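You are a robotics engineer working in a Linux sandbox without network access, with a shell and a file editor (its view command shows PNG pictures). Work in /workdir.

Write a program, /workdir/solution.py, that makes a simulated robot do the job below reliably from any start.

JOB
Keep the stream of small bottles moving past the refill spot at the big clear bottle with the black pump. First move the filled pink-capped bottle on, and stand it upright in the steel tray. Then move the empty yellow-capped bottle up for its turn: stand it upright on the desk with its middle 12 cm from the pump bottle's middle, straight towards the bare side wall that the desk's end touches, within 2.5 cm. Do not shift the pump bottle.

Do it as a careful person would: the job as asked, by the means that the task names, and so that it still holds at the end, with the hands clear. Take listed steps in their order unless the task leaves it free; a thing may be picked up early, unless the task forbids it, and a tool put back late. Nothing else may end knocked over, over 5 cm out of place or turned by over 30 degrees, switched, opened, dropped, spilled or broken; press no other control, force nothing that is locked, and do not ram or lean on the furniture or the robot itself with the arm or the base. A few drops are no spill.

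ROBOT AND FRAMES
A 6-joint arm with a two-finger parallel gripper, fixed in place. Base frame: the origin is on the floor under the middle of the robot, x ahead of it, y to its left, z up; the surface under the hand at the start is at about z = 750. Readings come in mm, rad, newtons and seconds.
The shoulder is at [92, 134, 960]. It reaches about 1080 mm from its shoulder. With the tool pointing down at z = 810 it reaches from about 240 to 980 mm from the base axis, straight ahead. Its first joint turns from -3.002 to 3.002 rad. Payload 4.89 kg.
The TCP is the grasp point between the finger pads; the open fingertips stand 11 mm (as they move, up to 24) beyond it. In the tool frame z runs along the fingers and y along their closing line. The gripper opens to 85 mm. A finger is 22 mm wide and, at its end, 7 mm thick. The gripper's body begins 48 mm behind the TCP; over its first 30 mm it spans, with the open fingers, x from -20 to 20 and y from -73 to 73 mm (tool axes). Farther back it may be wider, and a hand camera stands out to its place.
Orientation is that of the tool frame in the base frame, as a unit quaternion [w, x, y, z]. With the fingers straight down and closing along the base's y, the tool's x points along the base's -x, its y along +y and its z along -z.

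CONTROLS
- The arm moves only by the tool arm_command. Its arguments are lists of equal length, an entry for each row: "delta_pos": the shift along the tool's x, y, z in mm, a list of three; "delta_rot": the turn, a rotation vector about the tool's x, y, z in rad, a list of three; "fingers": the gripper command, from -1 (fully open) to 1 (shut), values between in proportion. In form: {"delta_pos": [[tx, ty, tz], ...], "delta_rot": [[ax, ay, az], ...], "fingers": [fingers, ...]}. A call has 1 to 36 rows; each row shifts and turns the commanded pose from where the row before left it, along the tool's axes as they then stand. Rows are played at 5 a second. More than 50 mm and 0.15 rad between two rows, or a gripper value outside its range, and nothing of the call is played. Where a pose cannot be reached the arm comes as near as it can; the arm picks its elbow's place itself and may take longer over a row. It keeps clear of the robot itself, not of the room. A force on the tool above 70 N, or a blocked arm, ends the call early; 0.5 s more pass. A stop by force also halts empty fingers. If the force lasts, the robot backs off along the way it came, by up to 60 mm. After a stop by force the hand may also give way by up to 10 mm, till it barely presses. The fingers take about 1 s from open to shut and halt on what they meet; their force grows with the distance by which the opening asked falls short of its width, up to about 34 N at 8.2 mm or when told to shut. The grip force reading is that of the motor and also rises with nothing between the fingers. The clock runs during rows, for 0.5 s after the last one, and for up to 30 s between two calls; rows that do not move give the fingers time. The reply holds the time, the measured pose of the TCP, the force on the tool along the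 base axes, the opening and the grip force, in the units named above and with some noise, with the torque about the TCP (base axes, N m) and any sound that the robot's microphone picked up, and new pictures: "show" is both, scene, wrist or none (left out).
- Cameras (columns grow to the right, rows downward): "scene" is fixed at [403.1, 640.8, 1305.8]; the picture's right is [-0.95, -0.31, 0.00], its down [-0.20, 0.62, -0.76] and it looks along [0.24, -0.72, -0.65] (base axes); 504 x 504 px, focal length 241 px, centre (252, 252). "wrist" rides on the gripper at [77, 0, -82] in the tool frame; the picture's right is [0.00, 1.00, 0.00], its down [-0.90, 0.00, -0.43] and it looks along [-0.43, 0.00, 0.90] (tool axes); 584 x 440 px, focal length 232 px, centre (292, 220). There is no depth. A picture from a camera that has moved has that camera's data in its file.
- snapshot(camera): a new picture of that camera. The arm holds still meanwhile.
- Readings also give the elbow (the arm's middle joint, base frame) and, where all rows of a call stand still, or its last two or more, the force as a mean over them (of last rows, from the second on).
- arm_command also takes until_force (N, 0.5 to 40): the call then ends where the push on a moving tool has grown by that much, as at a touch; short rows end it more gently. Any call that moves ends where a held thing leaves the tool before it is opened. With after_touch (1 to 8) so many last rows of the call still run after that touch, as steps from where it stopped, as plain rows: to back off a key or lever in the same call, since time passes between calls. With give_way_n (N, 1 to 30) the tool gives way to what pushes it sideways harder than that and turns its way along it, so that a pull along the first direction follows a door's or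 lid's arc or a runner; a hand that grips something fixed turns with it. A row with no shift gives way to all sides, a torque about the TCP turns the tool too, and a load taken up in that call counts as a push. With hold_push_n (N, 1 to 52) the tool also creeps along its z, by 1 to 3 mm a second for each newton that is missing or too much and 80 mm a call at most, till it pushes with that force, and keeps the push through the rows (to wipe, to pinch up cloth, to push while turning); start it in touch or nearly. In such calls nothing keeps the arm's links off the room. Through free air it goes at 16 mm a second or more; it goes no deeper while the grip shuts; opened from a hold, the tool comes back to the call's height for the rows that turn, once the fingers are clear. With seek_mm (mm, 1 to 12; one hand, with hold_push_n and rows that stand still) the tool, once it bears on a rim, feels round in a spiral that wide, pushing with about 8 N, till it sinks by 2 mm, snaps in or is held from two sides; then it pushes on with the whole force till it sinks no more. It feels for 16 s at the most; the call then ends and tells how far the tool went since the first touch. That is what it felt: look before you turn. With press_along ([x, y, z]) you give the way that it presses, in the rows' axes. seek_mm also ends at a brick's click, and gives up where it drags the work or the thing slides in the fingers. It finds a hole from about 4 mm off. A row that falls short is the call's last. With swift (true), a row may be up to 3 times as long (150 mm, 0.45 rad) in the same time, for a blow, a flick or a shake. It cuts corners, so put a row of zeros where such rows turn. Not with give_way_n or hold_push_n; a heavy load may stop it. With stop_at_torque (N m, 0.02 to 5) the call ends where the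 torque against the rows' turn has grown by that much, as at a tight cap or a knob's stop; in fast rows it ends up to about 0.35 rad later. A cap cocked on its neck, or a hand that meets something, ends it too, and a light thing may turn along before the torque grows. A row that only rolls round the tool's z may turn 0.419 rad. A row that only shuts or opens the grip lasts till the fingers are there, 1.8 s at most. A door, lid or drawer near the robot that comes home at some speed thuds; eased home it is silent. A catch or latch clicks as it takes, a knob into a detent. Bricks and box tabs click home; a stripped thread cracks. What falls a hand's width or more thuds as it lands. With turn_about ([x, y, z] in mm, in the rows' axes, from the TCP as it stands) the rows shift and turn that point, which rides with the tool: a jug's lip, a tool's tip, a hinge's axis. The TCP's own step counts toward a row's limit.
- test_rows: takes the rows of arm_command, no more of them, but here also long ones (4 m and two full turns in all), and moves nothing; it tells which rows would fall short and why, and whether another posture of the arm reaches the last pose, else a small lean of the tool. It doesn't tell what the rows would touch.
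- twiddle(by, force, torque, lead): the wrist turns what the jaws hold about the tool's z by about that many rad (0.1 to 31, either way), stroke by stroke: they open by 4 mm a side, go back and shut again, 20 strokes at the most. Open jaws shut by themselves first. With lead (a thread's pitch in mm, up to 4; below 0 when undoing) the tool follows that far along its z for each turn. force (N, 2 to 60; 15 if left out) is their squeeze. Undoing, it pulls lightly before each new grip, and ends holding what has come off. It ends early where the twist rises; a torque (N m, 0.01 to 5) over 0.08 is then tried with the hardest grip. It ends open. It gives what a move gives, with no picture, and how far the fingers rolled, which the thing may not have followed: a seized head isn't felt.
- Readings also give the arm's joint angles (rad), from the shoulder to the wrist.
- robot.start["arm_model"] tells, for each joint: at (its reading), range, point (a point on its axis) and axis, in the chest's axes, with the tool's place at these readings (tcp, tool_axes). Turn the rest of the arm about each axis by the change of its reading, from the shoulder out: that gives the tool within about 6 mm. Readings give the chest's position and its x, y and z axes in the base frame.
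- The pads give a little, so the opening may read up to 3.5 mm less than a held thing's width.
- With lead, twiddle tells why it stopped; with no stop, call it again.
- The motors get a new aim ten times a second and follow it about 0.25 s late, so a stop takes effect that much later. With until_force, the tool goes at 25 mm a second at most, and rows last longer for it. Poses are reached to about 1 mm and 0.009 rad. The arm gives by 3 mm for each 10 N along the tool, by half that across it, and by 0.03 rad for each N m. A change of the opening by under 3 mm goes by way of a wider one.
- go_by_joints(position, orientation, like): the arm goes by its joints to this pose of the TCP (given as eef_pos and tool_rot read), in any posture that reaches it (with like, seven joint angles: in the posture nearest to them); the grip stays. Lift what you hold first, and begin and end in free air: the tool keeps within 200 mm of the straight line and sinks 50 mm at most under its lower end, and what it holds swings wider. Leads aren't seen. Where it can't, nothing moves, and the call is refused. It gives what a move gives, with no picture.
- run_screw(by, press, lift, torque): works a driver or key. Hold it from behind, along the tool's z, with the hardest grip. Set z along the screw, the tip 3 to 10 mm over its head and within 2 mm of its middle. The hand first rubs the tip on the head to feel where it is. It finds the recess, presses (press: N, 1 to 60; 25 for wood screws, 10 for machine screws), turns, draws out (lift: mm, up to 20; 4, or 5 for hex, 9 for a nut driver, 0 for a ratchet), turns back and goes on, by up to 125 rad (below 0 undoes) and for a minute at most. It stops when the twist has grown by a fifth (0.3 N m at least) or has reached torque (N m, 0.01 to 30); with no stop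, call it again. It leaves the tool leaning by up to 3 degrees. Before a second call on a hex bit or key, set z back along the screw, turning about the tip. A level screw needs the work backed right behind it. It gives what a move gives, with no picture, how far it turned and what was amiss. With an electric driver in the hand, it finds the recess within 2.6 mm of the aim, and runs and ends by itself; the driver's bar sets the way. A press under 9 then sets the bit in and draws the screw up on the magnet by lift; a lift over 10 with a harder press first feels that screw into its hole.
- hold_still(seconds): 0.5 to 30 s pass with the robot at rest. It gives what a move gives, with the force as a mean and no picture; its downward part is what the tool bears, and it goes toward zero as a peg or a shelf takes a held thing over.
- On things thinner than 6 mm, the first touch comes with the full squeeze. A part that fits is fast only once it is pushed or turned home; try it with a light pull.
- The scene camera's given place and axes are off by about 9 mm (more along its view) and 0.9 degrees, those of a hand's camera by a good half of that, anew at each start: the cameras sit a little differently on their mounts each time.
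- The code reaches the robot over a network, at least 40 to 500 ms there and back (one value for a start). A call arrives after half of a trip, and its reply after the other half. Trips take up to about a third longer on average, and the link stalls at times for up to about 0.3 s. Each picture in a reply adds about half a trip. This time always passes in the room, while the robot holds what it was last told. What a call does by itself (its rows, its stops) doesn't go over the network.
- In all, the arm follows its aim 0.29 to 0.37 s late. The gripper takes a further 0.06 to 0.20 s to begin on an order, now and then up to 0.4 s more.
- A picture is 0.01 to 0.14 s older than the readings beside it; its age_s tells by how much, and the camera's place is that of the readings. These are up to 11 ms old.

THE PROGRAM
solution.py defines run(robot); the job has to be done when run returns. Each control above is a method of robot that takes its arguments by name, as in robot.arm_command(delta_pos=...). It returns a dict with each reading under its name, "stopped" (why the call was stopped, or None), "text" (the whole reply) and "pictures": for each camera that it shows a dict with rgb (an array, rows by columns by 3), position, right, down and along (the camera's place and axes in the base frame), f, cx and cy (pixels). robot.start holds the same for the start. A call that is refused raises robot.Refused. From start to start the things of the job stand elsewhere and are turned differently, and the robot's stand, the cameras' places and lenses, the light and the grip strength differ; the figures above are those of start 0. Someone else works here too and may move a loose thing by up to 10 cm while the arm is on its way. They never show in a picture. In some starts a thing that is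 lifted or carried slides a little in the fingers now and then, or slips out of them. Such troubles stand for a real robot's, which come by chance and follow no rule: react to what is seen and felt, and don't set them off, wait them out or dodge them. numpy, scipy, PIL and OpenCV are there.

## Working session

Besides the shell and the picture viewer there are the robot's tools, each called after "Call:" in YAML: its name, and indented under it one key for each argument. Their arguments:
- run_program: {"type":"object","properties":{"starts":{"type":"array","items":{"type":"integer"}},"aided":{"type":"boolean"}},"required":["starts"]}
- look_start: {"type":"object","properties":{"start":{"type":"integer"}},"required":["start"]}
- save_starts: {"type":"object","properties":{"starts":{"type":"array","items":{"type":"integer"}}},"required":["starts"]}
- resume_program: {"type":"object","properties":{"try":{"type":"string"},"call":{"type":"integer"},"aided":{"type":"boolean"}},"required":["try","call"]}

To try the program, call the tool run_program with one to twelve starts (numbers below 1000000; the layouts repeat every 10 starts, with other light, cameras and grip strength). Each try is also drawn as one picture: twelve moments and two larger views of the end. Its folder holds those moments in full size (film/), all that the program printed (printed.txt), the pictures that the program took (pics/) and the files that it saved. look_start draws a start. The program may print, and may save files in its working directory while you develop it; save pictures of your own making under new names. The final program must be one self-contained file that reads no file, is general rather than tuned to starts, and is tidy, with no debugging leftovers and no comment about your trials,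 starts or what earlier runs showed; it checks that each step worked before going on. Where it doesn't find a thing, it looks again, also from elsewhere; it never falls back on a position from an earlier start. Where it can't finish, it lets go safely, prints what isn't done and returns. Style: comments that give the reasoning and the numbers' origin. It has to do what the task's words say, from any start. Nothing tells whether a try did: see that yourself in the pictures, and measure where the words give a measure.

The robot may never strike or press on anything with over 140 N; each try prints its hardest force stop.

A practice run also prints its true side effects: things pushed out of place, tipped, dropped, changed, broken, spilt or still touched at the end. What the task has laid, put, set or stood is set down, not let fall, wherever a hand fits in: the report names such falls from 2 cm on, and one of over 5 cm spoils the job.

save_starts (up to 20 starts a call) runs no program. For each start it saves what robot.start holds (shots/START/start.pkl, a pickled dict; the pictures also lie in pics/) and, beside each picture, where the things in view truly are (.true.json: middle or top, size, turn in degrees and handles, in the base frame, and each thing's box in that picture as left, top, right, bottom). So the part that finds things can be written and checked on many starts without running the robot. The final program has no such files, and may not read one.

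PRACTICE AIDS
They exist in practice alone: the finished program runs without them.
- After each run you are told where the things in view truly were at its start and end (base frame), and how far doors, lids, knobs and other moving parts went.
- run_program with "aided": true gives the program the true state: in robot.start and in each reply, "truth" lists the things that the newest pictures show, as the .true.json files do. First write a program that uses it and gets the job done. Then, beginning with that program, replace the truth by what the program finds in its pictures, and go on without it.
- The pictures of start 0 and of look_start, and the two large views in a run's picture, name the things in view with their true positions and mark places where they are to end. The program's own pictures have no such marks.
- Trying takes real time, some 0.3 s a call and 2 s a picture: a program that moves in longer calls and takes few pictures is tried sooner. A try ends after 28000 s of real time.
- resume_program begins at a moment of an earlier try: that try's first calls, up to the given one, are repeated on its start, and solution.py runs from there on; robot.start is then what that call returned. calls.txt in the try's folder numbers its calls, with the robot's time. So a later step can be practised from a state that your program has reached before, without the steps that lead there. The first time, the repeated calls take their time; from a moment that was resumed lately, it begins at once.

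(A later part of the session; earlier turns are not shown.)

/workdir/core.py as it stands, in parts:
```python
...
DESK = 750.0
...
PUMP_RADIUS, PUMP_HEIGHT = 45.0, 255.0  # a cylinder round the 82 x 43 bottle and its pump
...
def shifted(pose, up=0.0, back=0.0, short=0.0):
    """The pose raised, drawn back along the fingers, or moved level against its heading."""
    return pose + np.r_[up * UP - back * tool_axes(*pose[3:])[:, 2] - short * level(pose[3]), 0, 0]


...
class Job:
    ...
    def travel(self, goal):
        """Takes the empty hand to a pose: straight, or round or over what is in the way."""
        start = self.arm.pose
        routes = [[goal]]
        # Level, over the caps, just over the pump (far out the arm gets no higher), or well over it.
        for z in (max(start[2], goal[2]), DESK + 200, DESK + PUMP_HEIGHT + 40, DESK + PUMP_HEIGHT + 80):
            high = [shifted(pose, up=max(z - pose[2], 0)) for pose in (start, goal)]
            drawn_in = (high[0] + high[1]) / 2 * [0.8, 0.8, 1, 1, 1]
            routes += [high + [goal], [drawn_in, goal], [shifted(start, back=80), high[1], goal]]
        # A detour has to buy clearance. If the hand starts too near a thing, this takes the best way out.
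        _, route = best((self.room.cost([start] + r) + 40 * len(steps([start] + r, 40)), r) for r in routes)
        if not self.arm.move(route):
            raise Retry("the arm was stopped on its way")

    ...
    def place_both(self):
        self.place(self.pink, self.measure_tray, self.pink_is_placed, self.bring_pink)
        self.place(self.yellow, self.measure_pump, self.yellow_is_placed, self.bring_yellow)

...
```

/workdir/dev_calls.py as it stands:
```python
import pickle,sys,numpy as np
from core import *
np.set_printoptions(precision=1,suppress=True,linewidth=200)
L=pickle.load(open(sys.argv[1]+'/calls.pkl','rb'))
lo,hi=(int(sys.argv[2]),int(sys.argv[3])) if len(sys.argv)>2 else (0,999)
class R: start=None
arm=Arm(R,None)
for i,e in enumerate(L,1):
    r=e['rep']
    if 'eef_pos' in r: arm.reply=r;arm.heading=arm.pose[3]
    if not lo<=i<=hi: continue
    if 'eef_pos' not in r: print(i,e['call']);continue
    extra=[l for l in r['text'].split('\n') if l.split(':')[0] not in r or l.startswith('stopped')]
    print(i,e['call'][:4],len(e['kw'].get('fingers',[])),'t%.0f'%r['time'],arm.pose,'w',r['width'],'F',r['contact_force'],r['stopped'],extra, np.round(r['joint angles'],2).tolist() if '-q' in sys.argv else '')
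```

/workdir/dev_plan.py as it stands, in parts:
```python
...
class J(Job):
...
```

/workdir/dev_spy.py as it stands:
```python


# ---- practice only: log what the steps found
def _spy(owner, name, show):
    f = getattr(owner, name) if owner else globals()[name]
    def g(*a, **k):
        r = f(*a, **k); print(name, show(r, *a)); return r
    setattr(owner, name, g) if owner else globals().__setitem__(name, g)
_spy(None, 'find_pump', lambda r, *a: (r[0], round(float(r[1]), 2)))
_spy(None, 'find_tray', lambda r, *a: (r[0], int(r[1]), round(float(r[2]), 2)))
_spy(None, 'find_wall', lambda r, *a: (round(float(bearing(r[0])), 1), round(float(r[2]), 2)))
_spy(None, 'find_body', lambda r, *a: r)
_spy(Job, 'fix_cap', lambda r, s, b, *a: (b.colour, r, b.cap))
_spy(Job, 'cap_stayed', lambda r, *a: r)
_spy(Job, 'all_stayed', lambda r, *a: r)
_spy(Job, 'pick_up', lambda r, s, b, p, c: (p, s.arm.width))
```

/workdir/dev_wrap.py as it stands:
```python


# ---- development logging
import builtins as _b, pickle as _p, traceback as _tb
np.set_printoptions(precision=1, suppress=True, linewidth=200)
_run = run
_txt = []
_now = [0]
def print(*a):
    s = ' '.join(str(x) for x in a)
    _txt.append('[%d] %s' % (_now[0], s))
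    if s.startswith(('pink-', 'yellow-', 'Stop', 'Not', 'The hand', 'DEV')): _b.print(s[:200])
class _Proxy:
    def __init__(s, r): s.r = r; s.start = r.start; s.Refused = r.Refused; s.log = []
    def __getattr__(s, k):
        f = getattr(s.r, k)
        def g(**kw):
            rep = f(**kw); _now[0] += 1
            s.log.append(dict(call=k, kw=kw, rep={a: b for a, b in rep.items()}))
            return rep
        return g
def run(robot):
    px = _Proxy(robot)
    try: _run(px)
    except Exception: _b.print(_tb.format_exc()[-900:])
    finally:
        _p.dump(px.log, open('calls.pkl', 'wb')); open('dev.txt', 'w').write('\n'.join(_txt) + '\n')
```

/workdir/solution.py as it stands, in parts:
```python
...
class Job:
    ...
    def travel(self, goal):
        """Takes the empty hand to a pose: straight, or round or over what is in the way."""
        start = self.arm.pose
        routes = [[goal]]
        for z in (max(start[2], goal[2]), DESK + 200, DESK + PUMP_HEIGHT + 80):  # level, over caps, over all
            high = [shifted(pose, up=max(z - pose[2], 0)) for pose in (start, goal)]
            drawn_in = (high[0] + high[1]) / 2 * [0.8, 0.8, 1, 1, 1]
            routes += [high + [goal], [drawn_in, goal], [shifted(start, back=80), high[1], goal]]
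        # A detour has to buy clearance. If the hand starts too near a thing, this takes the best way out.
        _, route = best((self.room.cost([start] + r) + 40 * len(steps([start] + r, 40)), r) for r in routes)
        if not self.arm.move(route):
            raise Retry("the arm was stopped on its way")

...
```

```bash
cd /workdir && python - <<'EOF'
s=open('core.py').read()
def rep(a,b):
    global s
    assert s.count(a)==1,(s.count(a),a)
    s=s.replace(a,b)
rep('''        # Level, over the caps, just over the pump (far out the arm gets no higher), or well over it.
        for z in (max(start[2], goal[2]), DESK + 200, DESK + PUMP_HEIGHT + 40, DESK + PUMP_HEIGHT + 80):
''','''        for z in (max(start[2], goal[2]), DESK + 200, DESK + PUMP_HEIGHT + 80):  # level, over caps, over all
''')
rep('''            drawn_in = (high[0] + high[1]) / 2 * [0.8, 0.8, 1, 1, 1]
            routes += [high + [goal], [drawn_in, goal], [shifted(start, back=80), high[1], goal]]
''','''            drawn_in = [pose * [0.8, 0.8, 1, 1, 1] for pose in high]  # far out, the arm cannot rise much
            routes += [high + [goal], drawn_in + [goal], [np.mean(drawn_in, axis=0), goal],
                       [shifted(start, back=80), high[1], goal]]
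''')
open('core.py','w').write(s)
EOF
(python dev_plan.py 0 70 > /tmp/p0.txt &  python dev_plan.py 2 70 > /tmp/p1.txt; wait); cut -c1-96,165-260 /tmp/p0.txt /tmp/p1.txt | grep -v ' 835\. '
python - <<'EOF'
import sys; sys.path.insert(0,'/workdir')
from dev_plan import *
j=J(np.array([893,-246.]),np.array([855,-391.]),519); j.place_both()
for g,p,r in j.arm.log:
    if g<20: print(round(g),p,'->',*r)
EOF
```

```text
[1042. -292.] [ 855. -319.] 582 r goal 1121 tray 990 gap 54 [ 840. -119.  891.   -8.   40.] ex 0es')", 'yellow-capped bottle: no clear way to move it']
[1042. -323.] [ 749. -537.] 582 r goal 1132 tray 987 gap 35 [ 686. -492. 1069.  -36.   12.] ex 0es')", 'yellow-capped bottle: no clear way to move it']
[1050. -310.] [ 793. -478.] 550 r goal 1135 tray 996 gap 43 [ 747. -450.  995.  -31.   18.] ex 0es')", 'yellow-capped bottle: no clear way to move it']
bad 11
[1050. -315.] [ 731. -367.] 515 r goal 1137 tray 995 gap 47 [ 721. -370.  975.   13.    7.] ex 0es')", 'yellow-capped bottle: no clear way to move it']
[ 851. -312.] [ 867. -553.] 596 r goal 954 tray 797 gap 6 [ 867. -553.  810.  -58.   40.] ex 0 [
[ 862. -308.] [ 554. -393.] 584 r goal 962 tray 809 gap 11 [ 857. -418.  975.  -66.    7.] ex 0 
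bad 11
bad 0
14 [ 777. -128. 1094.  -45.   50.] -> [ 621. -102. 1094.  -45.   50.] [ 710. -285. 1094.  -62.    7.] [ 888. -356.  975.  -62.    7.]
13 [ 888. -356.  975.  -62.    7.] -> [ 841. -383.  995.   18.   18.]
```

```bash
cd /workdir && cat core.py dev_drop_rim.py dev_spy.py dev_wrap.py > solution.py && python -c "import ast;ast.parse(open('solution.py').read())"
```

```text
(no output)
```

Call:
run_program:
  starts: [51,54,70,72,73,75,77,78]
  aided: true

```text
start 51: the program ran to its end; ended at 121 s after 59 calls; force stops 0; side effects: none; picture: runs/014_start51/film.png
truly, at the start (base frame, mm): pink-capped travel bottle middle [728.0, 70.0, 790.0], turned -90.0 degrees; steel tray top [828.0, 300.0, 753.0], turned -2.0 degrees; tall yellow-capped travel bottle middle [697.0, -203.0, 797.0], turned 21.0 degrees; desk top top [960.0, -20.0, 750.0], turned -90.0 degrees; lens solution bottle middle [886.0, -96.0, 856.0], turned -83.0 degrees; yellow flip lid middle [697.0, -203.0, 850.0], turned to -0.0 degrees (shut 0.0, open 150.0); bottle cap middle [697.0, -203.0, 837.0], turned 21.0 degrees; bottle cap middle [728.0, 70.0, 824.0], turned -90.0 degrees; pump head middle [886.0, -94.0, 998.0], slid to -0.0 (shut 0.0, open 13.0)
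truly, at the end (base frame, mm): pink-capped travel bottle middle [829.0, 302.0, 794.0], turned 120.0 degrees; steel tray top [830.0, 301.0, 753.0], turned -1.0 degrees; tall yellow-capped travel bottle middle [697.0, -203.0, 797.0], turned 21.0 degrees; desk top top [960.0, -20.0, 750.0], turned -90.0 degrees; lens solution bottle middle [886.0, -96.0, 856.0], turned -83.0 degrees; pink flip lid middle [829.0, 302.0, 841.0], turned to -0.0 degrees (shut 0.0, open 150.0); bottle cap middle [829.0, 302.0, 828.0], turned 120.0 degrees; steel tray middle [830.0, 301.0, 759.0], turned 1.0 degrees; funnel middle [950.0, 529.0, 781.0], turned -50.0 degrees; pump head middle [886.0, -94.0, 998.0], slid to -0.0 (shut 0.0, open 13.0); screw pump middle [886.0, -96.0, 865.0], turned -83.0 degrees
truly, parts that move: yellow flip lid turns from 0 (shut) to 150 (open) degrees: -0 at the start, -0 to -0 on the way, -0 at the end; pump head slides from 0 (shut) to 13 (open) mm: -0 at the start, -0 to -0 on the way, -0 at the end; pink flip lid turns from 0 (shut) to 150 (open) degrees: -0 at the start, -0 to -0 on the way, -0 at the end; top desk drawer slides from 0 (shut) to 390 (open) mm: 0 at the start, 0 to 0 on the way, 0 at the end
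DEV lost pink [725.4 204.4 826.9  -2.5  60.2]
pink-capped bottle: it slipped out of the fingers

start 54: the program ran to its end; ended at 159 s after 93 calls; force stops 0; side effects: none; picture: runs/014_start54/film.png
truly, at the start (base frame, mm): pink-capped travel bottle middle [700.0, -93.0, 790.0], turned -90.0 degrees; steel tray top [800.0, 137.0, 753.0], turned -2.0 degrees; tall yellow-capped travel bottle middle [584.0, -384.0, 797.0], turned -13.0 degrees; desk top top [860.0, -20.0, 750.0], turned -90.0 degrees; lens solution bottle middle [858.0, -259.0, 856.0], turned -83.0 degrees; pink flip lid middle [700.0, -93.0, 837.0], turned to -0.0 degrees (shut 0.0, open 150.0); bottle cap middle [700.0, -93.0, 824.0], turned -90.0 degrees; steel tray middle [800.0, 137.0, 759.0], turned 0.0 degrees
truly, at the end (base frame, mm): pink-capped travel bottle middle [798.0, 120.0, 794.0], turned -1.0 degrees; steel tray top [800.0, 137.0, 753.0], turned -2.0 degrees; tall yellow-capped travel bottle middle [584.0, -384.0, 797.0], turned -13.0 degrees; desk top top [860.0, -20.0, 750.0], turned -90.0 degrees; lens solution bottle middle [858.0, -259.0, 856.0], turned -83.0 degrees; pink flip lid middle [798.0, 120.0, 841.0], turned to -0.0 degrees (shut 0.0, open 150.0); bottle cap middle [798.0, 120.0, 828.0], turned -1.0 degrees; steel tray middle [800.0, 137.0, 759.0], turned 0.0 degrees; pump head middle [858.0, -257.0, 998.0], slid to -0.0 (shut 0.0, open 13.0); screw pump middle [858.0, -259.0, 865.0], turned -83.0 degrees
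truly, parts that move: pink flip lid turns from 0 (shut) to 150 (open) degrees: -0 at the start, -0 to -0 on the way, -0 at the end; yellow flip lid turns from 0 (shut) to 150 (open) degrees: -0 at the start, -0 to -0 on the way, -0 at the end; pump head slides from 0 (shut) to 13 (open) mm: -0 at the start, -0 to -0 on the way, -0 at the end
DEV lost pink [696.7  60.9 827.5  38.9  40.4]
pink-capped bottle: it slipped out of the fingers
pink-capped bottle: the fingers did not close on its body
pink-capped bottle: had to be turned before it can be stood up

start 70: the program ran to its end; ended at 149 s after 78 calls; force stops 0; side effects: none; picture: runs/014_start70/film.png
truly, at the start (base frame, mm): pink-capped travel bottle middle [700.0, -111.0, 790.0], turned -90.0 degrees; steel tray top [800.0, 119.0, 753.0], turned -2.0 degrees; tall yellow-capped travel bottle middle [600.0, -497.0, 797.0], turned -79.0 degrees; desk top top [860.0, -20.0, 750.0], turned -90.0 degrees; lens solution bottle middle [858.0, -277.0, 856.0], turned -83.0 degrees; yellow flip lid middle [600.0, -497.0, 850.0], turned to -0.0 degrees (shut 0.0, open 150.0); bottle cap middle [600.0, -497.0, 837.0], turned -79.0 degrees
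truly, at the end (base frame, mm): pink-capped travel bottle middle [794.0, 94.0, 794.0], turned -4.0 degrees; steel tray top [801.0, 120.0, 753.0], turned -2.0 degrees; tall yellow-capped travel bottle middle [600.0, -497.0, 797.0], turned -79.0 degrees; desk top top [860.0, -20.0, 750.0], turned -90.0 degrees; lens solution bottle middle [858.0, -277.0, 856.0], turned -83.0 degrees; pink flip lid middle [794.0, 94.0, 841.0], turned to -0.0 degrees (shut 0.0, open 150.0); bottle cap middle [794.0, 94.0, 828.0], turned -4.0 degrees; steel tray middle [801.0, 120.0, 759.0], turned 0.0 degrees; screw pump middle [858.0, -277.0, 865.0], turned -83.0 degrees
truly, parts that move: yellow flip lid turns from 0 (shut) to 150 (open) degrees: -0 at the start, -0 to -0 on the way, -0 at the end; pink flip lid turns from 0 (shut) to 150 (open) degrees: -0 at the start, -0 to -0 on the way, -0 at the end; pump head slides from 0 (shut) to 13 (open) mm: -0 at the start, -0 to -0 on the way, -0 at the end
DEV lost pink [694.9  24.2 826.9 -17.3   5.2]
pink-capped bottle: it slipped out of the fingers
pink-capped bottle: had to be turned before it can be stood up

start 72: the program ran to its end; ended at 198 s after 113 calls; force stops 0; side effects: travel pink tipped; picture: runs/014_start72/film.png
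truly, at the start (base frame, mm): pink-capped travel bottle middle [750.0, 188.0, 790.0], turned -90.0 degrees; steel tray top [850.0, 418.0, 753.0], turned -2.0 degrees; tall yellow-capped travel bottle middle [688.0, -88.0, 797.0], turned 161.0 degrees; desk top top [910.0, 30.0, 750.0], turned -90.0 degrees; lens solution bottle middle [908.0, 22.0, 856.0], turned -83.0 degrees; pink flip lid middle [750.0, 188.0, 837.0], turned to -0.0 degrees (shut 0.0, open 150.0); bottle cap middle [750.0, 188.0, 824.0], turned -90.0 degrees; yellow flip lid middle [688.0, -88.0, 850.0], turned to -0.0 degrees (shut 0.0, open 150.0); bottle cap middle [688.0, -88.0, 837.0], turned 161.0 degrees; pump head middle [908.0, 24.0, 998.0], slid to -0.0 (shut 0.0, open 13.0); screw pump middle [908.0, 22.0, 865.0], turned -83.0 degrees; steel tray middle [850.0, 418.0, 759.0], turned 0.0 degrees
truly, at the end (base frame, mm): pink-capped travel bottle middle [860.0, 436.0, 768.0], turned 163.0 degrees; steel tray top [850.0, 418.0, 753.0], turned -2.0 degrees; tall yellow-capped travel bottle middle [688.0, -88.0, 797.0], turned 161.0 degrees; desk top top [910.0, 30.0, 750.0], turned -90.0 degrees; lens solution bottle middle [908.0, 22.0, 856.0], turned -83.0 degrees; yellow flip lid middle [688.0, -88.0, 850.0], turned to -0.0 degrees (shut 0.0, open 150.0); bottle cap middle [688.0, -88.0, 837.0], turned 161.0 degrees
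truly, parts that move: pink flip lid turns from 0 (shut) to 150 (open) degrees: -0 at the start, -0 to -0 on the way, -0 at the end; yellow flip lid turns from 0 (shut) to 150 (open) degrees: -0 at the start, -0 to -0 on the way, -0 at the end; pump head slides from 0 (shut) to 13 (open) mm: -0 at the start, -0 to -0 on the way, -0 at the end; top desk drawer slides from 0 (shut) to 390 (open) mm: 0 at the start, 0 to 0 on the way, 0 at the end
DEV lost pink [747.1 333.3 827.5  -0.8  60.3]
pink-capped bottle: it slipped out of the fingers
pink-capped bottle: no clear way to reach it where it lies
pink-capped bottle: no clear way to reach it where it lies
pink-capped bottle: no clear way to reach it where it lies
pink-capped bottle: no clear way to reach it where it lies
pink-capped bottle: no clear way to reach it where it lies
pink-capped bottle: no clear way to reach it where it lies
Stopped: the pink-capped bottle is not seen in place after 8 tries.
Not done: placing the pink-capped bottle, placing the yellow-capped bottle

start 73: the program ran to its end; ended at 102 s after 59 calls; force stops 0; side effects: none; picture: runs/014_start73/film.png
truly, at the start (base frame, mm): pink-capped travel bottle middle [782.0, 120.0, 790.0], turned -90.0 degrees; steel tray top [882.0, 350.0, 753.0], turned -2.0 degrees; tall yellow-capped travel bottle middle [653.0, -80.0, 797.0], turned 124.0 degrees; desk top top [910.0, 30.0, 750.0], turned -90.0 degrees; lens solution bottle middle [940.0, -46.0, 856.0], turned -83.0 degrees; pink flip lid middle [782.0, 120.0, 837.0], turned to -0.0 degrees (shut 0.0, open 150.0); bottle cap middle [782.0, 120.0, 824.0], turned -90.0 degrees; yellow flip lid middle [653.0, -80.0, 850.0], turned to -0.0 degrees (shut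 0.0, open 150.0); bottle cap middle [653.0, -80.0, 837.0], turned 124.0 degrees
truly, at the end (base frame, mm): pink-capped travel bottle middle [881.0, 346.0, 794.0], turned -143.0 degrees; steel tray top [882.0, 350.0, 753.0], turned -2.0 degrees; tall yellow-capped travel bottle middle [653.0, -80.0, 797.0], turned 124.0 degrees; desk top top [910.0, 30.0, 750.0], turned -90.0 degrees; lens solution bottle middle [940.0, -46.0, 856.0], turned -83.0 degrees; pink flip lid middle [881.0, 346.0, 841.0], turned to -0.0 degrees (shut 0.0, open 150.0); bottle cap middle [881.0, 346.0, 828.0], turned -143.0 degrees; steel tray middle [882.0, 350.0, 759.0], turned 0.0 degrees; funnel middle [900.0, 579.0, 781.0], turned -50.0 degrees; screw pump middle [940.0, -46.0, 865.0], turned -83.0 degrees
truly, parts that move: pink flip lid turns from 0 (shut) to 150 (open) degrees: -0 at the start, -0 to -0 on the way, -0 at the end; yellow flip lid turns from 0 (shut) to 150 (open) degrees: -0 at the start, -0 to -0 on the way, -0 at the end; pump head slides from 0 (shut) to 13 (open) mm: -0 at the start, -0 to -0 on the way, -0 at the end; top desk drawer slides from 0 (shut) to 390 (open) mm: 0 at the start, 0 to 0 on the way, 0 at the end
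DEV lost pink [779.  231.3 826.4  -2.   60.2]
pink-capped bottle: it slipped out of the fingers

start 75: the program ran to its end; ended at 96 s after 58 calls; force stops 0; side effects: none; picture: runs/014_start75/film.png
truly, at the start (base frame, mm): pink-capped travel bottle middle [814.0, 120.0, 790.0], turned -90.0 degrees; steel tray top [914.0, 350.0, 753.0], turned -2.0 degrees; tall yellow-capped travel bottle middle [743.0, -220.0, 797.0], turned 61.0 degrees; desk top top [910.0, 30.0, 750.0], turned -90.0 degrees; lens solution bottle middle [972.0, -46.0, 856.0], turned -83.0 degrees; pink flip lid middle [814.0, 120.0, 837.0], turned to -0.0 degrees (shut 0.0, open 150.0); bottle cap middle [814.0, 120.0, 824.0], turned -90.0 degrees
truly, at the end (base frame, mm): pink-capped travel bottle middle [912.0, 347.0, 794.0], turned -69.0 degrees; steel tray top [914.0, 350.0, 753.0], turned -2.0 degrees; tall yellow-capped travel bottle middle [743.0, -220.0, 797.0], turned 61.0 degrees; desk top top [910.0, 30.0, 750.0], turned -90.0 degrees; lens solution bottle middle [972.0, -46.0, 856.0], turned -83.0 degrees; pink flip lid middle [912.0, 347.0, 841.0], turned to -0.0 degrees (shut 0.0, open 150.0); bottle cap middle [912.0, 347.0, 828.0], turned -69.0 degrees; steel tray middle [914.0, 350.0, 759.0], turned 0.0 degrees; funnel middle [900.0, 579.0, 781.0], turned -50.0 degrees; screw pump middle [972.0, -46.0, 865.0], turned -83.0 degrees
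truly, parts that move: pink flip lid turns from 0 (shut) to 150 (open) degrees: -0 at the start, -0 to -0 on the way, -0 at the end; yellow flip lid turns from 0 (shut) to 150 (open) degrees: -0 at the start, -0 to -0 on the way, -0 at the end; pump head slides from 0 (shut) to 13 (open) mm: -0 at the start, -0 to -0 on the way, -0 at the end
DEV lost pink [810.9 291.2 827.1  24.6  40.1]
pink-capped bottle: it slipped out of the fingers

start 77: the program ran to its end; ended at 186 s after 92 calls; force stops 0; side effects: none; picture: runs/014_start77/film.png
truly, at the start (base frame, mm): pink-capped travel bottle middle [800.0, -104.0, 790.0], turned -90.0 degrees; steel tray top [900.0, 126.0, 753.0], turned -2.0 degrees; tall yellow-capped travel bottle middle [696.0, -291.0, 797.0], turned 42.0 degrees; desk top top [960.0, -20.0, 750.0], turned -90.0 degrees; lens solution bottle middle [958.0, -270.0, 856.0], turned -83.0 degrees; yellow flip lid middle [696.0, -291.0, 850.0], turned to -0.0 degrees (shut 0.0, open 150.0); bottle cap middle [696.0, -291.0, 837.0], turned 42.0 degrees; bottle cap middle [800.0, -104.0, 824.0], turned -90.0 degrees
truly, at the end (base frame, mm): pink-capped travel bottle middle [898.0, 121.0, 794.0], turned -152.0 degrees; steel tray top [900.0, 126.0, 753.0], turned -2.0 degrees; tall yellow-capped travel bottle middle [696.0, -291.0, 797.0], turned 42.0 degrees; desk top top [960.0, -20.0, 750.0], turned -90.0 degrees; lens solution bottle middle [958.0, -270.0, 856.0], turned -83.0 degrees; pink flip lid middle [898.0, 121.0, 841.0], turned to -0.0 degrees (shut 0.0, open 150.0); bottle cap middle [898.0, 121.0, 828.0], turned -152.0 degrees; steel tray middle [900.0, 126.0, 759.0], turned 0.0 degrees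; screw pump middle [958.0, -270.0, 865.0], turned -83.0 degrees
truly, parts that move: yellow flip lid turns from 0 (shut) to 150 (open) degrees: -0 at the start, -0 to -0 on the way, -0 at the end; pink flip lid turns from 0 (shut) to 150 (open) degrees: -0 at the start, -0 to -0 on the way, -0 at the end; pump head slides from 0 (shut) to 13 (open) mm: -0 at the start, -0 to -0 on the way, -0 at the end
DEV lost pink [794.8  10.6 827.1  29.2   5.1]
pink-capped bottle: it slipped out of the fingers
pink-capped bottle: had to be turned before it can be stood up
pink-capped bottle: it slipped out of the fingers

start 78: the program ran to its end; ended at 110 s after 58 calls; force stops 0; side effects: none; picture: runs/014_start78/film.png
truly, at the start (base frame, mm): pink-capped travel bottle middle [700.0, 80.0, 790.0], turned -90.0 degrees; steel tray top [800.0, 310.0, 753.0], turned -2.0 degrees; tall yellow-capped travel bottle middle [663.0, -371.0, 797.0], turned 3.0 degrees; desk top top [860.0, 30.0, 750.0], turned -90.0 degrees; lens solution bottle middle [858.0, -86.0, 856.0], turned -83.0 degrees; screw pump middle [858.0, -86.0, 865.0], turned -83.0 degrees; pink flip lid middle [700.0, 80.0, 837.0], turned to -0.0 degrees (shut 0.0, open 150.0); yellow flip lid middle [663.0, -371.0, 850.0], turned to -0.0 degrees (shut 0.0, open 150.0); bottle cap middle [700.0, 80.0, 824.0], turned -90.0 degrees; bottle cap middle [663.0, -371.0, 837.0], turned 3.0 degrees
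truly, at the end (base frame, mm): pink-capped travel bottle middle [803.0, 309.0, 794.0], turned -80.0 degrees; steel tray top [800.0, 310.0, 753.0], turned -2.0 degrees; tall yellow-capped travel bottle middle [663.0, -371.0, 797.0], turned 3.0 degrees; desk top top [860.0, 30.0, 750.0], turned -90.0 degrees; lens solution bottle middle [858.0, -86.0, 856.0], turned -83.0 degrees; pink flip lid middle [803.0, 309.0, 841.0], turned to -0.0 degrees (shut 0.0, open 150.0); bottle cap middle [803.0, 309.0, 828.0], turned -80.0 degrees; steel tray middle [800.0, 310.0, 759.0], turned 0.0 degrees; funnel middle [850.0, 579.0, 781.0], turned -50.0 degrees; screw pump middle [858.0, -86.0, 865.0], turned -83.0 degrees
truly, parts that move: pink flip lid turns from 0 (shut) to 150 (open) degrees: -0 at the start, -0 to -0 on the way, -0 at the end; yellow flip lid turns from 0 (shut) to 150 (open) degrees: -0 at the start, -0 to -0 on the way, -0 at the end; pump head slides from 0 (shut) to 13 (open) mm: -0 at the start, -0 to -0 on the way, -0 at the end; top desk drawer slides from 0 (shut) to 390 (open) mm: 0 at the start, 0 to 0 on the way, 0 at the end
DEV lost pink [696.1 247.1 828.2  22.8  40.1]
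pink-capped bottle: it slipped out of the fingers
```

```bash
cd /workdir && sed -n 1,60p runs/014_start72/dev.txt | cut -c1-150; python dev_calls.py runs/014_start72 20 62 | cut -c1-170
```

```text
[7] fix_cap ('pink', 3, array([745.9, 185.4, 826.4]))
[7] fix_cap ('yellow', 3, array([686.9, -86.6, 840.1]))
[7] find_wall (-89.5, 0.84)
[7] find_pump (array([910.,  24., 750.]), 1.79)
[7] find_tray (array([846., 412., 768.]), -6, 0.45)
[11] find_tray (array([848., 418., 768.]), 0, 0.6)
[15] fix_cap ('pink', 2, array([749.3, 187.7, 826. ]))
[17] cap_stayed True
[20] pick_up (array([749.3, 187.7, 797. ,  14.1,  40. ]), 27.1)
[24] DEV lost pink [747.1 333.3 827.5  -0.8  60.3]
[28] pink-capped bottle: it slipped out of the fingers
[33] find_tray (array([850., 416., 768.]), 0, 0.6)
[37] fix_cap ('pink', 2, array([659.2, 336.2, 764.7]))
[37] find_body -178.0
[39] cap_stayed True
[42] pick_up (array([688.2, 337.2, 778. , 182. , -42. ]), 27.3)
[45] find_tray (array([848., 410., 768.]), 0, 0.46)
[54] find_tray (array([850., 416., 768.]), 0, 0.61)
[58] fix_cap ('pink', 2, array([869.5, 473.2, 769.7]))
[58] find_body 74.0
[58] pink-capped bottle: no clear way to reach it where it lies
[63] find_tray (array([848., 414., 768.]), 0, 0.6)
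[67] fix_cap ('pink', 2, array([869.2, 472.6, 771.1]))
[67] find_body 74.0
[67] pink-capped bottle: no clear way to reach it where it lies
[72] find_tray (array([850., 416., 768.]), 0, 0.61)
[76] fix_cap ('pink', 2, array([869. , 472.2, 771.8]))
[76] find_body 74.0
[76] pink-capped bottle: no clear way to reach it where it lies
[81] find_tray (array([848., 414., 768.]), 0, 0.6)
[85] fix_cap ('pink', 2, array([869.6, 472.6, 770.6]))
[85] find_body 74.0
[85] pink-capped bottle: no clear way to reach it where it lies
[90] find_tray (array([850., 416., 768.]), 0, 0.6)
[94] fix_cap ('pink', 2, array([869. , 472.1, 772.2]))
[94] find_body 74.0
[94] pink-capped bottle: no clear way to reach it where it lies
[99] find_tray (array([848., 414., 768.]), 0, 0.61)
[103] fix_cap ('pink', 2, array([869.4, 472.2, 771.7]))
[103] find_body 70.0
[103] pink-capped bottle: no clear way to reach it where it lies
[108] find_tray (array([850., 416., 768.]), 0, 0.61)
[112] fix_cap ('pink', 2, array([869.5, 472.3, 771.7]))
[112] Stopped: the pink-capped bottle is not seen in place after 8 tries.
[112] Not done: placing the pink-capped bottle, placing the yellow-capped bottle
20 arm_ 1 t38 [751.4 188.6 796.4  14.4  39.8] w 27.1 F [-0.3, -0.7, 0.7] None [] 
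21 arm_ 3 t39 [750.1 188.5 834.7  13.9  39.8] w 27.1 F [-0.3, -0.4, -0.1] None [] 
22 arm_ 9 t42 [748.1 334.1 835.8  23.6  40.6] w 27.1 F [0.0, -0.1, -0.5] None [] 
23 arm_ 6 t44 [747.  333.5 827.3  -0.8  60.3] w 27.1 F [-0.4, 0.0, 0.1] None [] 
24 arm_ 1 t45 [747.1 333.3 827.5  -0.8  60.3] w 70.2 F [0.2, -1.0, -0.1] None [] 
25 arm_ 3 t47 [694.9 332.8 857.6  -0.8  60.3] w 70.2 F [-0.4, -0.3, 0.2] None [] 
26 arm_ 1 t49 [694.8 332.8 857.5  -0.8  60.3] w 0.1 F [0.4, -0.2, -0.1] None [] 
27 arm_ 2 t50 [695.5 333.3 857.8  -0.8  60.3] w 0.1 F [-0.2, -0.2, -1.0] None [] 
28 arm_ 6 t52 [696.6 333.8 946.9  -0.8  60.1] w 0.1 F [-0.5, 0.1, -0.6] None [] 
29 arm_ 1 t54 [696.6 333.8 946.8  -0.8  60.3] w 85.1 F [-0.1, 0.0, -0.6] None [] 
30 arm_ 7 t56 [ 716.9  404.5 1040.3    6.    16.8] w 85.1 F [0.3, 0.0, 0.1] None [] 
31 snapshot
32 arm_ 7 t59 [ 755.2  322.5 1039.3   46.3   17.1] w 85.1 F [-0.9, 0.4, 0.5] None [] 
33 snapshot
34 arm_ 4 t62 [691.7 323.3 964.6  65.7   7.2] w 85.1 F [-0.4, -0.6, -0.2] None [] 
35 snapshot
36 arm_ 12 t66 [686.4 336.  960.5 -14.4   6.9] w 85.1 F [0.0, 0.0, -0.4] None [] 
37 snapshot
38 arm_ 28 t72 [ 641.   335.4  870.  -177.9  -42.1] w 85.1 F [0.9, -0.9, 0.3] None [] 
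39 snapshot
40 arm_ 1 t74 [ 641.   335.4  869.9 -178.1  -42.1] w 44.3 F [0.5, -0.2, 0.7] None [] 
41 arm_ 8 t77 [ 687.8  336.7  777.7 -178.   -41.8] w 44.3 F [-0.2, -0.3, 0.2] None [] 
42 arm_ 1 t78 [ 687.7  336.7  777.7 -177.9  -41.8] w 27.3 F [0.2, -0.5, 0.2] None [] 
43 arm_ 28 t85 [ 687.2  338.1  836.9 -334.3   47.9] w 27.3 F [-0.4, 0.1, -0.2] None [] 
44 arm_ 8 t87 [ 822.4  297.9  833.8 -284.    47.6] w 27.3 F [-0.1, -0.4, -0.6] None [] 
45 snapshot
46 arm_ 7 t91 [ 845.1  401.9  835.4 -283.7   48.1] w 27.3 F [0.0, -0.1, -0.6] None [] 
47 arm_ 13 t94 [ 844.6  400.3  803.2 -283.7   48.1] w 27.3 F [-0.4, -0.2, 0.5] stopped in row 11: the force on the tool changed by as much as was asked; the commanded pos
48 arm_ 1 t95 [ 844.5  400.4  803.2 -283.6   48. ] w 50.5 F [0.5, 0.2, 1.0] None [] 
49 arm_ 6 t97 [ 830.1  335.3  864.2 -283.7   48.1] w 50.5 F [-0.2, 0.5, 0.4] None [] 
50 arm_ 1 t99 [ 830.2  335.3  864.1 -283.7   48.4] w 85.1 F [0.0, -0.1, 0.3] None [] 
51 arm_ 7 t101 [ 753.1  316.3 1042.  -314.2   16.9] w 85.1 F [0.1, -0.3, 0.6] None [] 
52 snapshot
53 arm_ 7 t104 [ 717.9  396.6 1035.8 -354.3   17. ] w 85.1 F [-0.6, -0.1, -0.3] None [] 
54 snapshot
55 arm_ 5 t107 [ 833.   402.7  969.1 -374.6    6.9] w 85.1 F [-0.2, 0.3, 0.8] None [] 
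56 snapshot
57 arm_ 12 t111 [ 841.1  390.3  962.9 -294.3    7. ] w 85.1 F [0.4, 0.7, 0.4] None [] 
58 snapshot
59 arm_ 1 t112 [ 841.1  390.4  962.8 -294.4    7. ] w 85.1 F [-0.7, -0.3, 0.6] None [] 
60 arm_ 5 t114 [ 760.9  322.3 1038.  -314.    16.9] w 85.1 F [-0.3, 0.0, 0.0] None [] 
61 snapshot
62 arm_ 7 t116 [ 717.4  405.  1042.9 -353.8   17.2] w 85.1 F [0.3, 0.3, -0.7] None [] 
```

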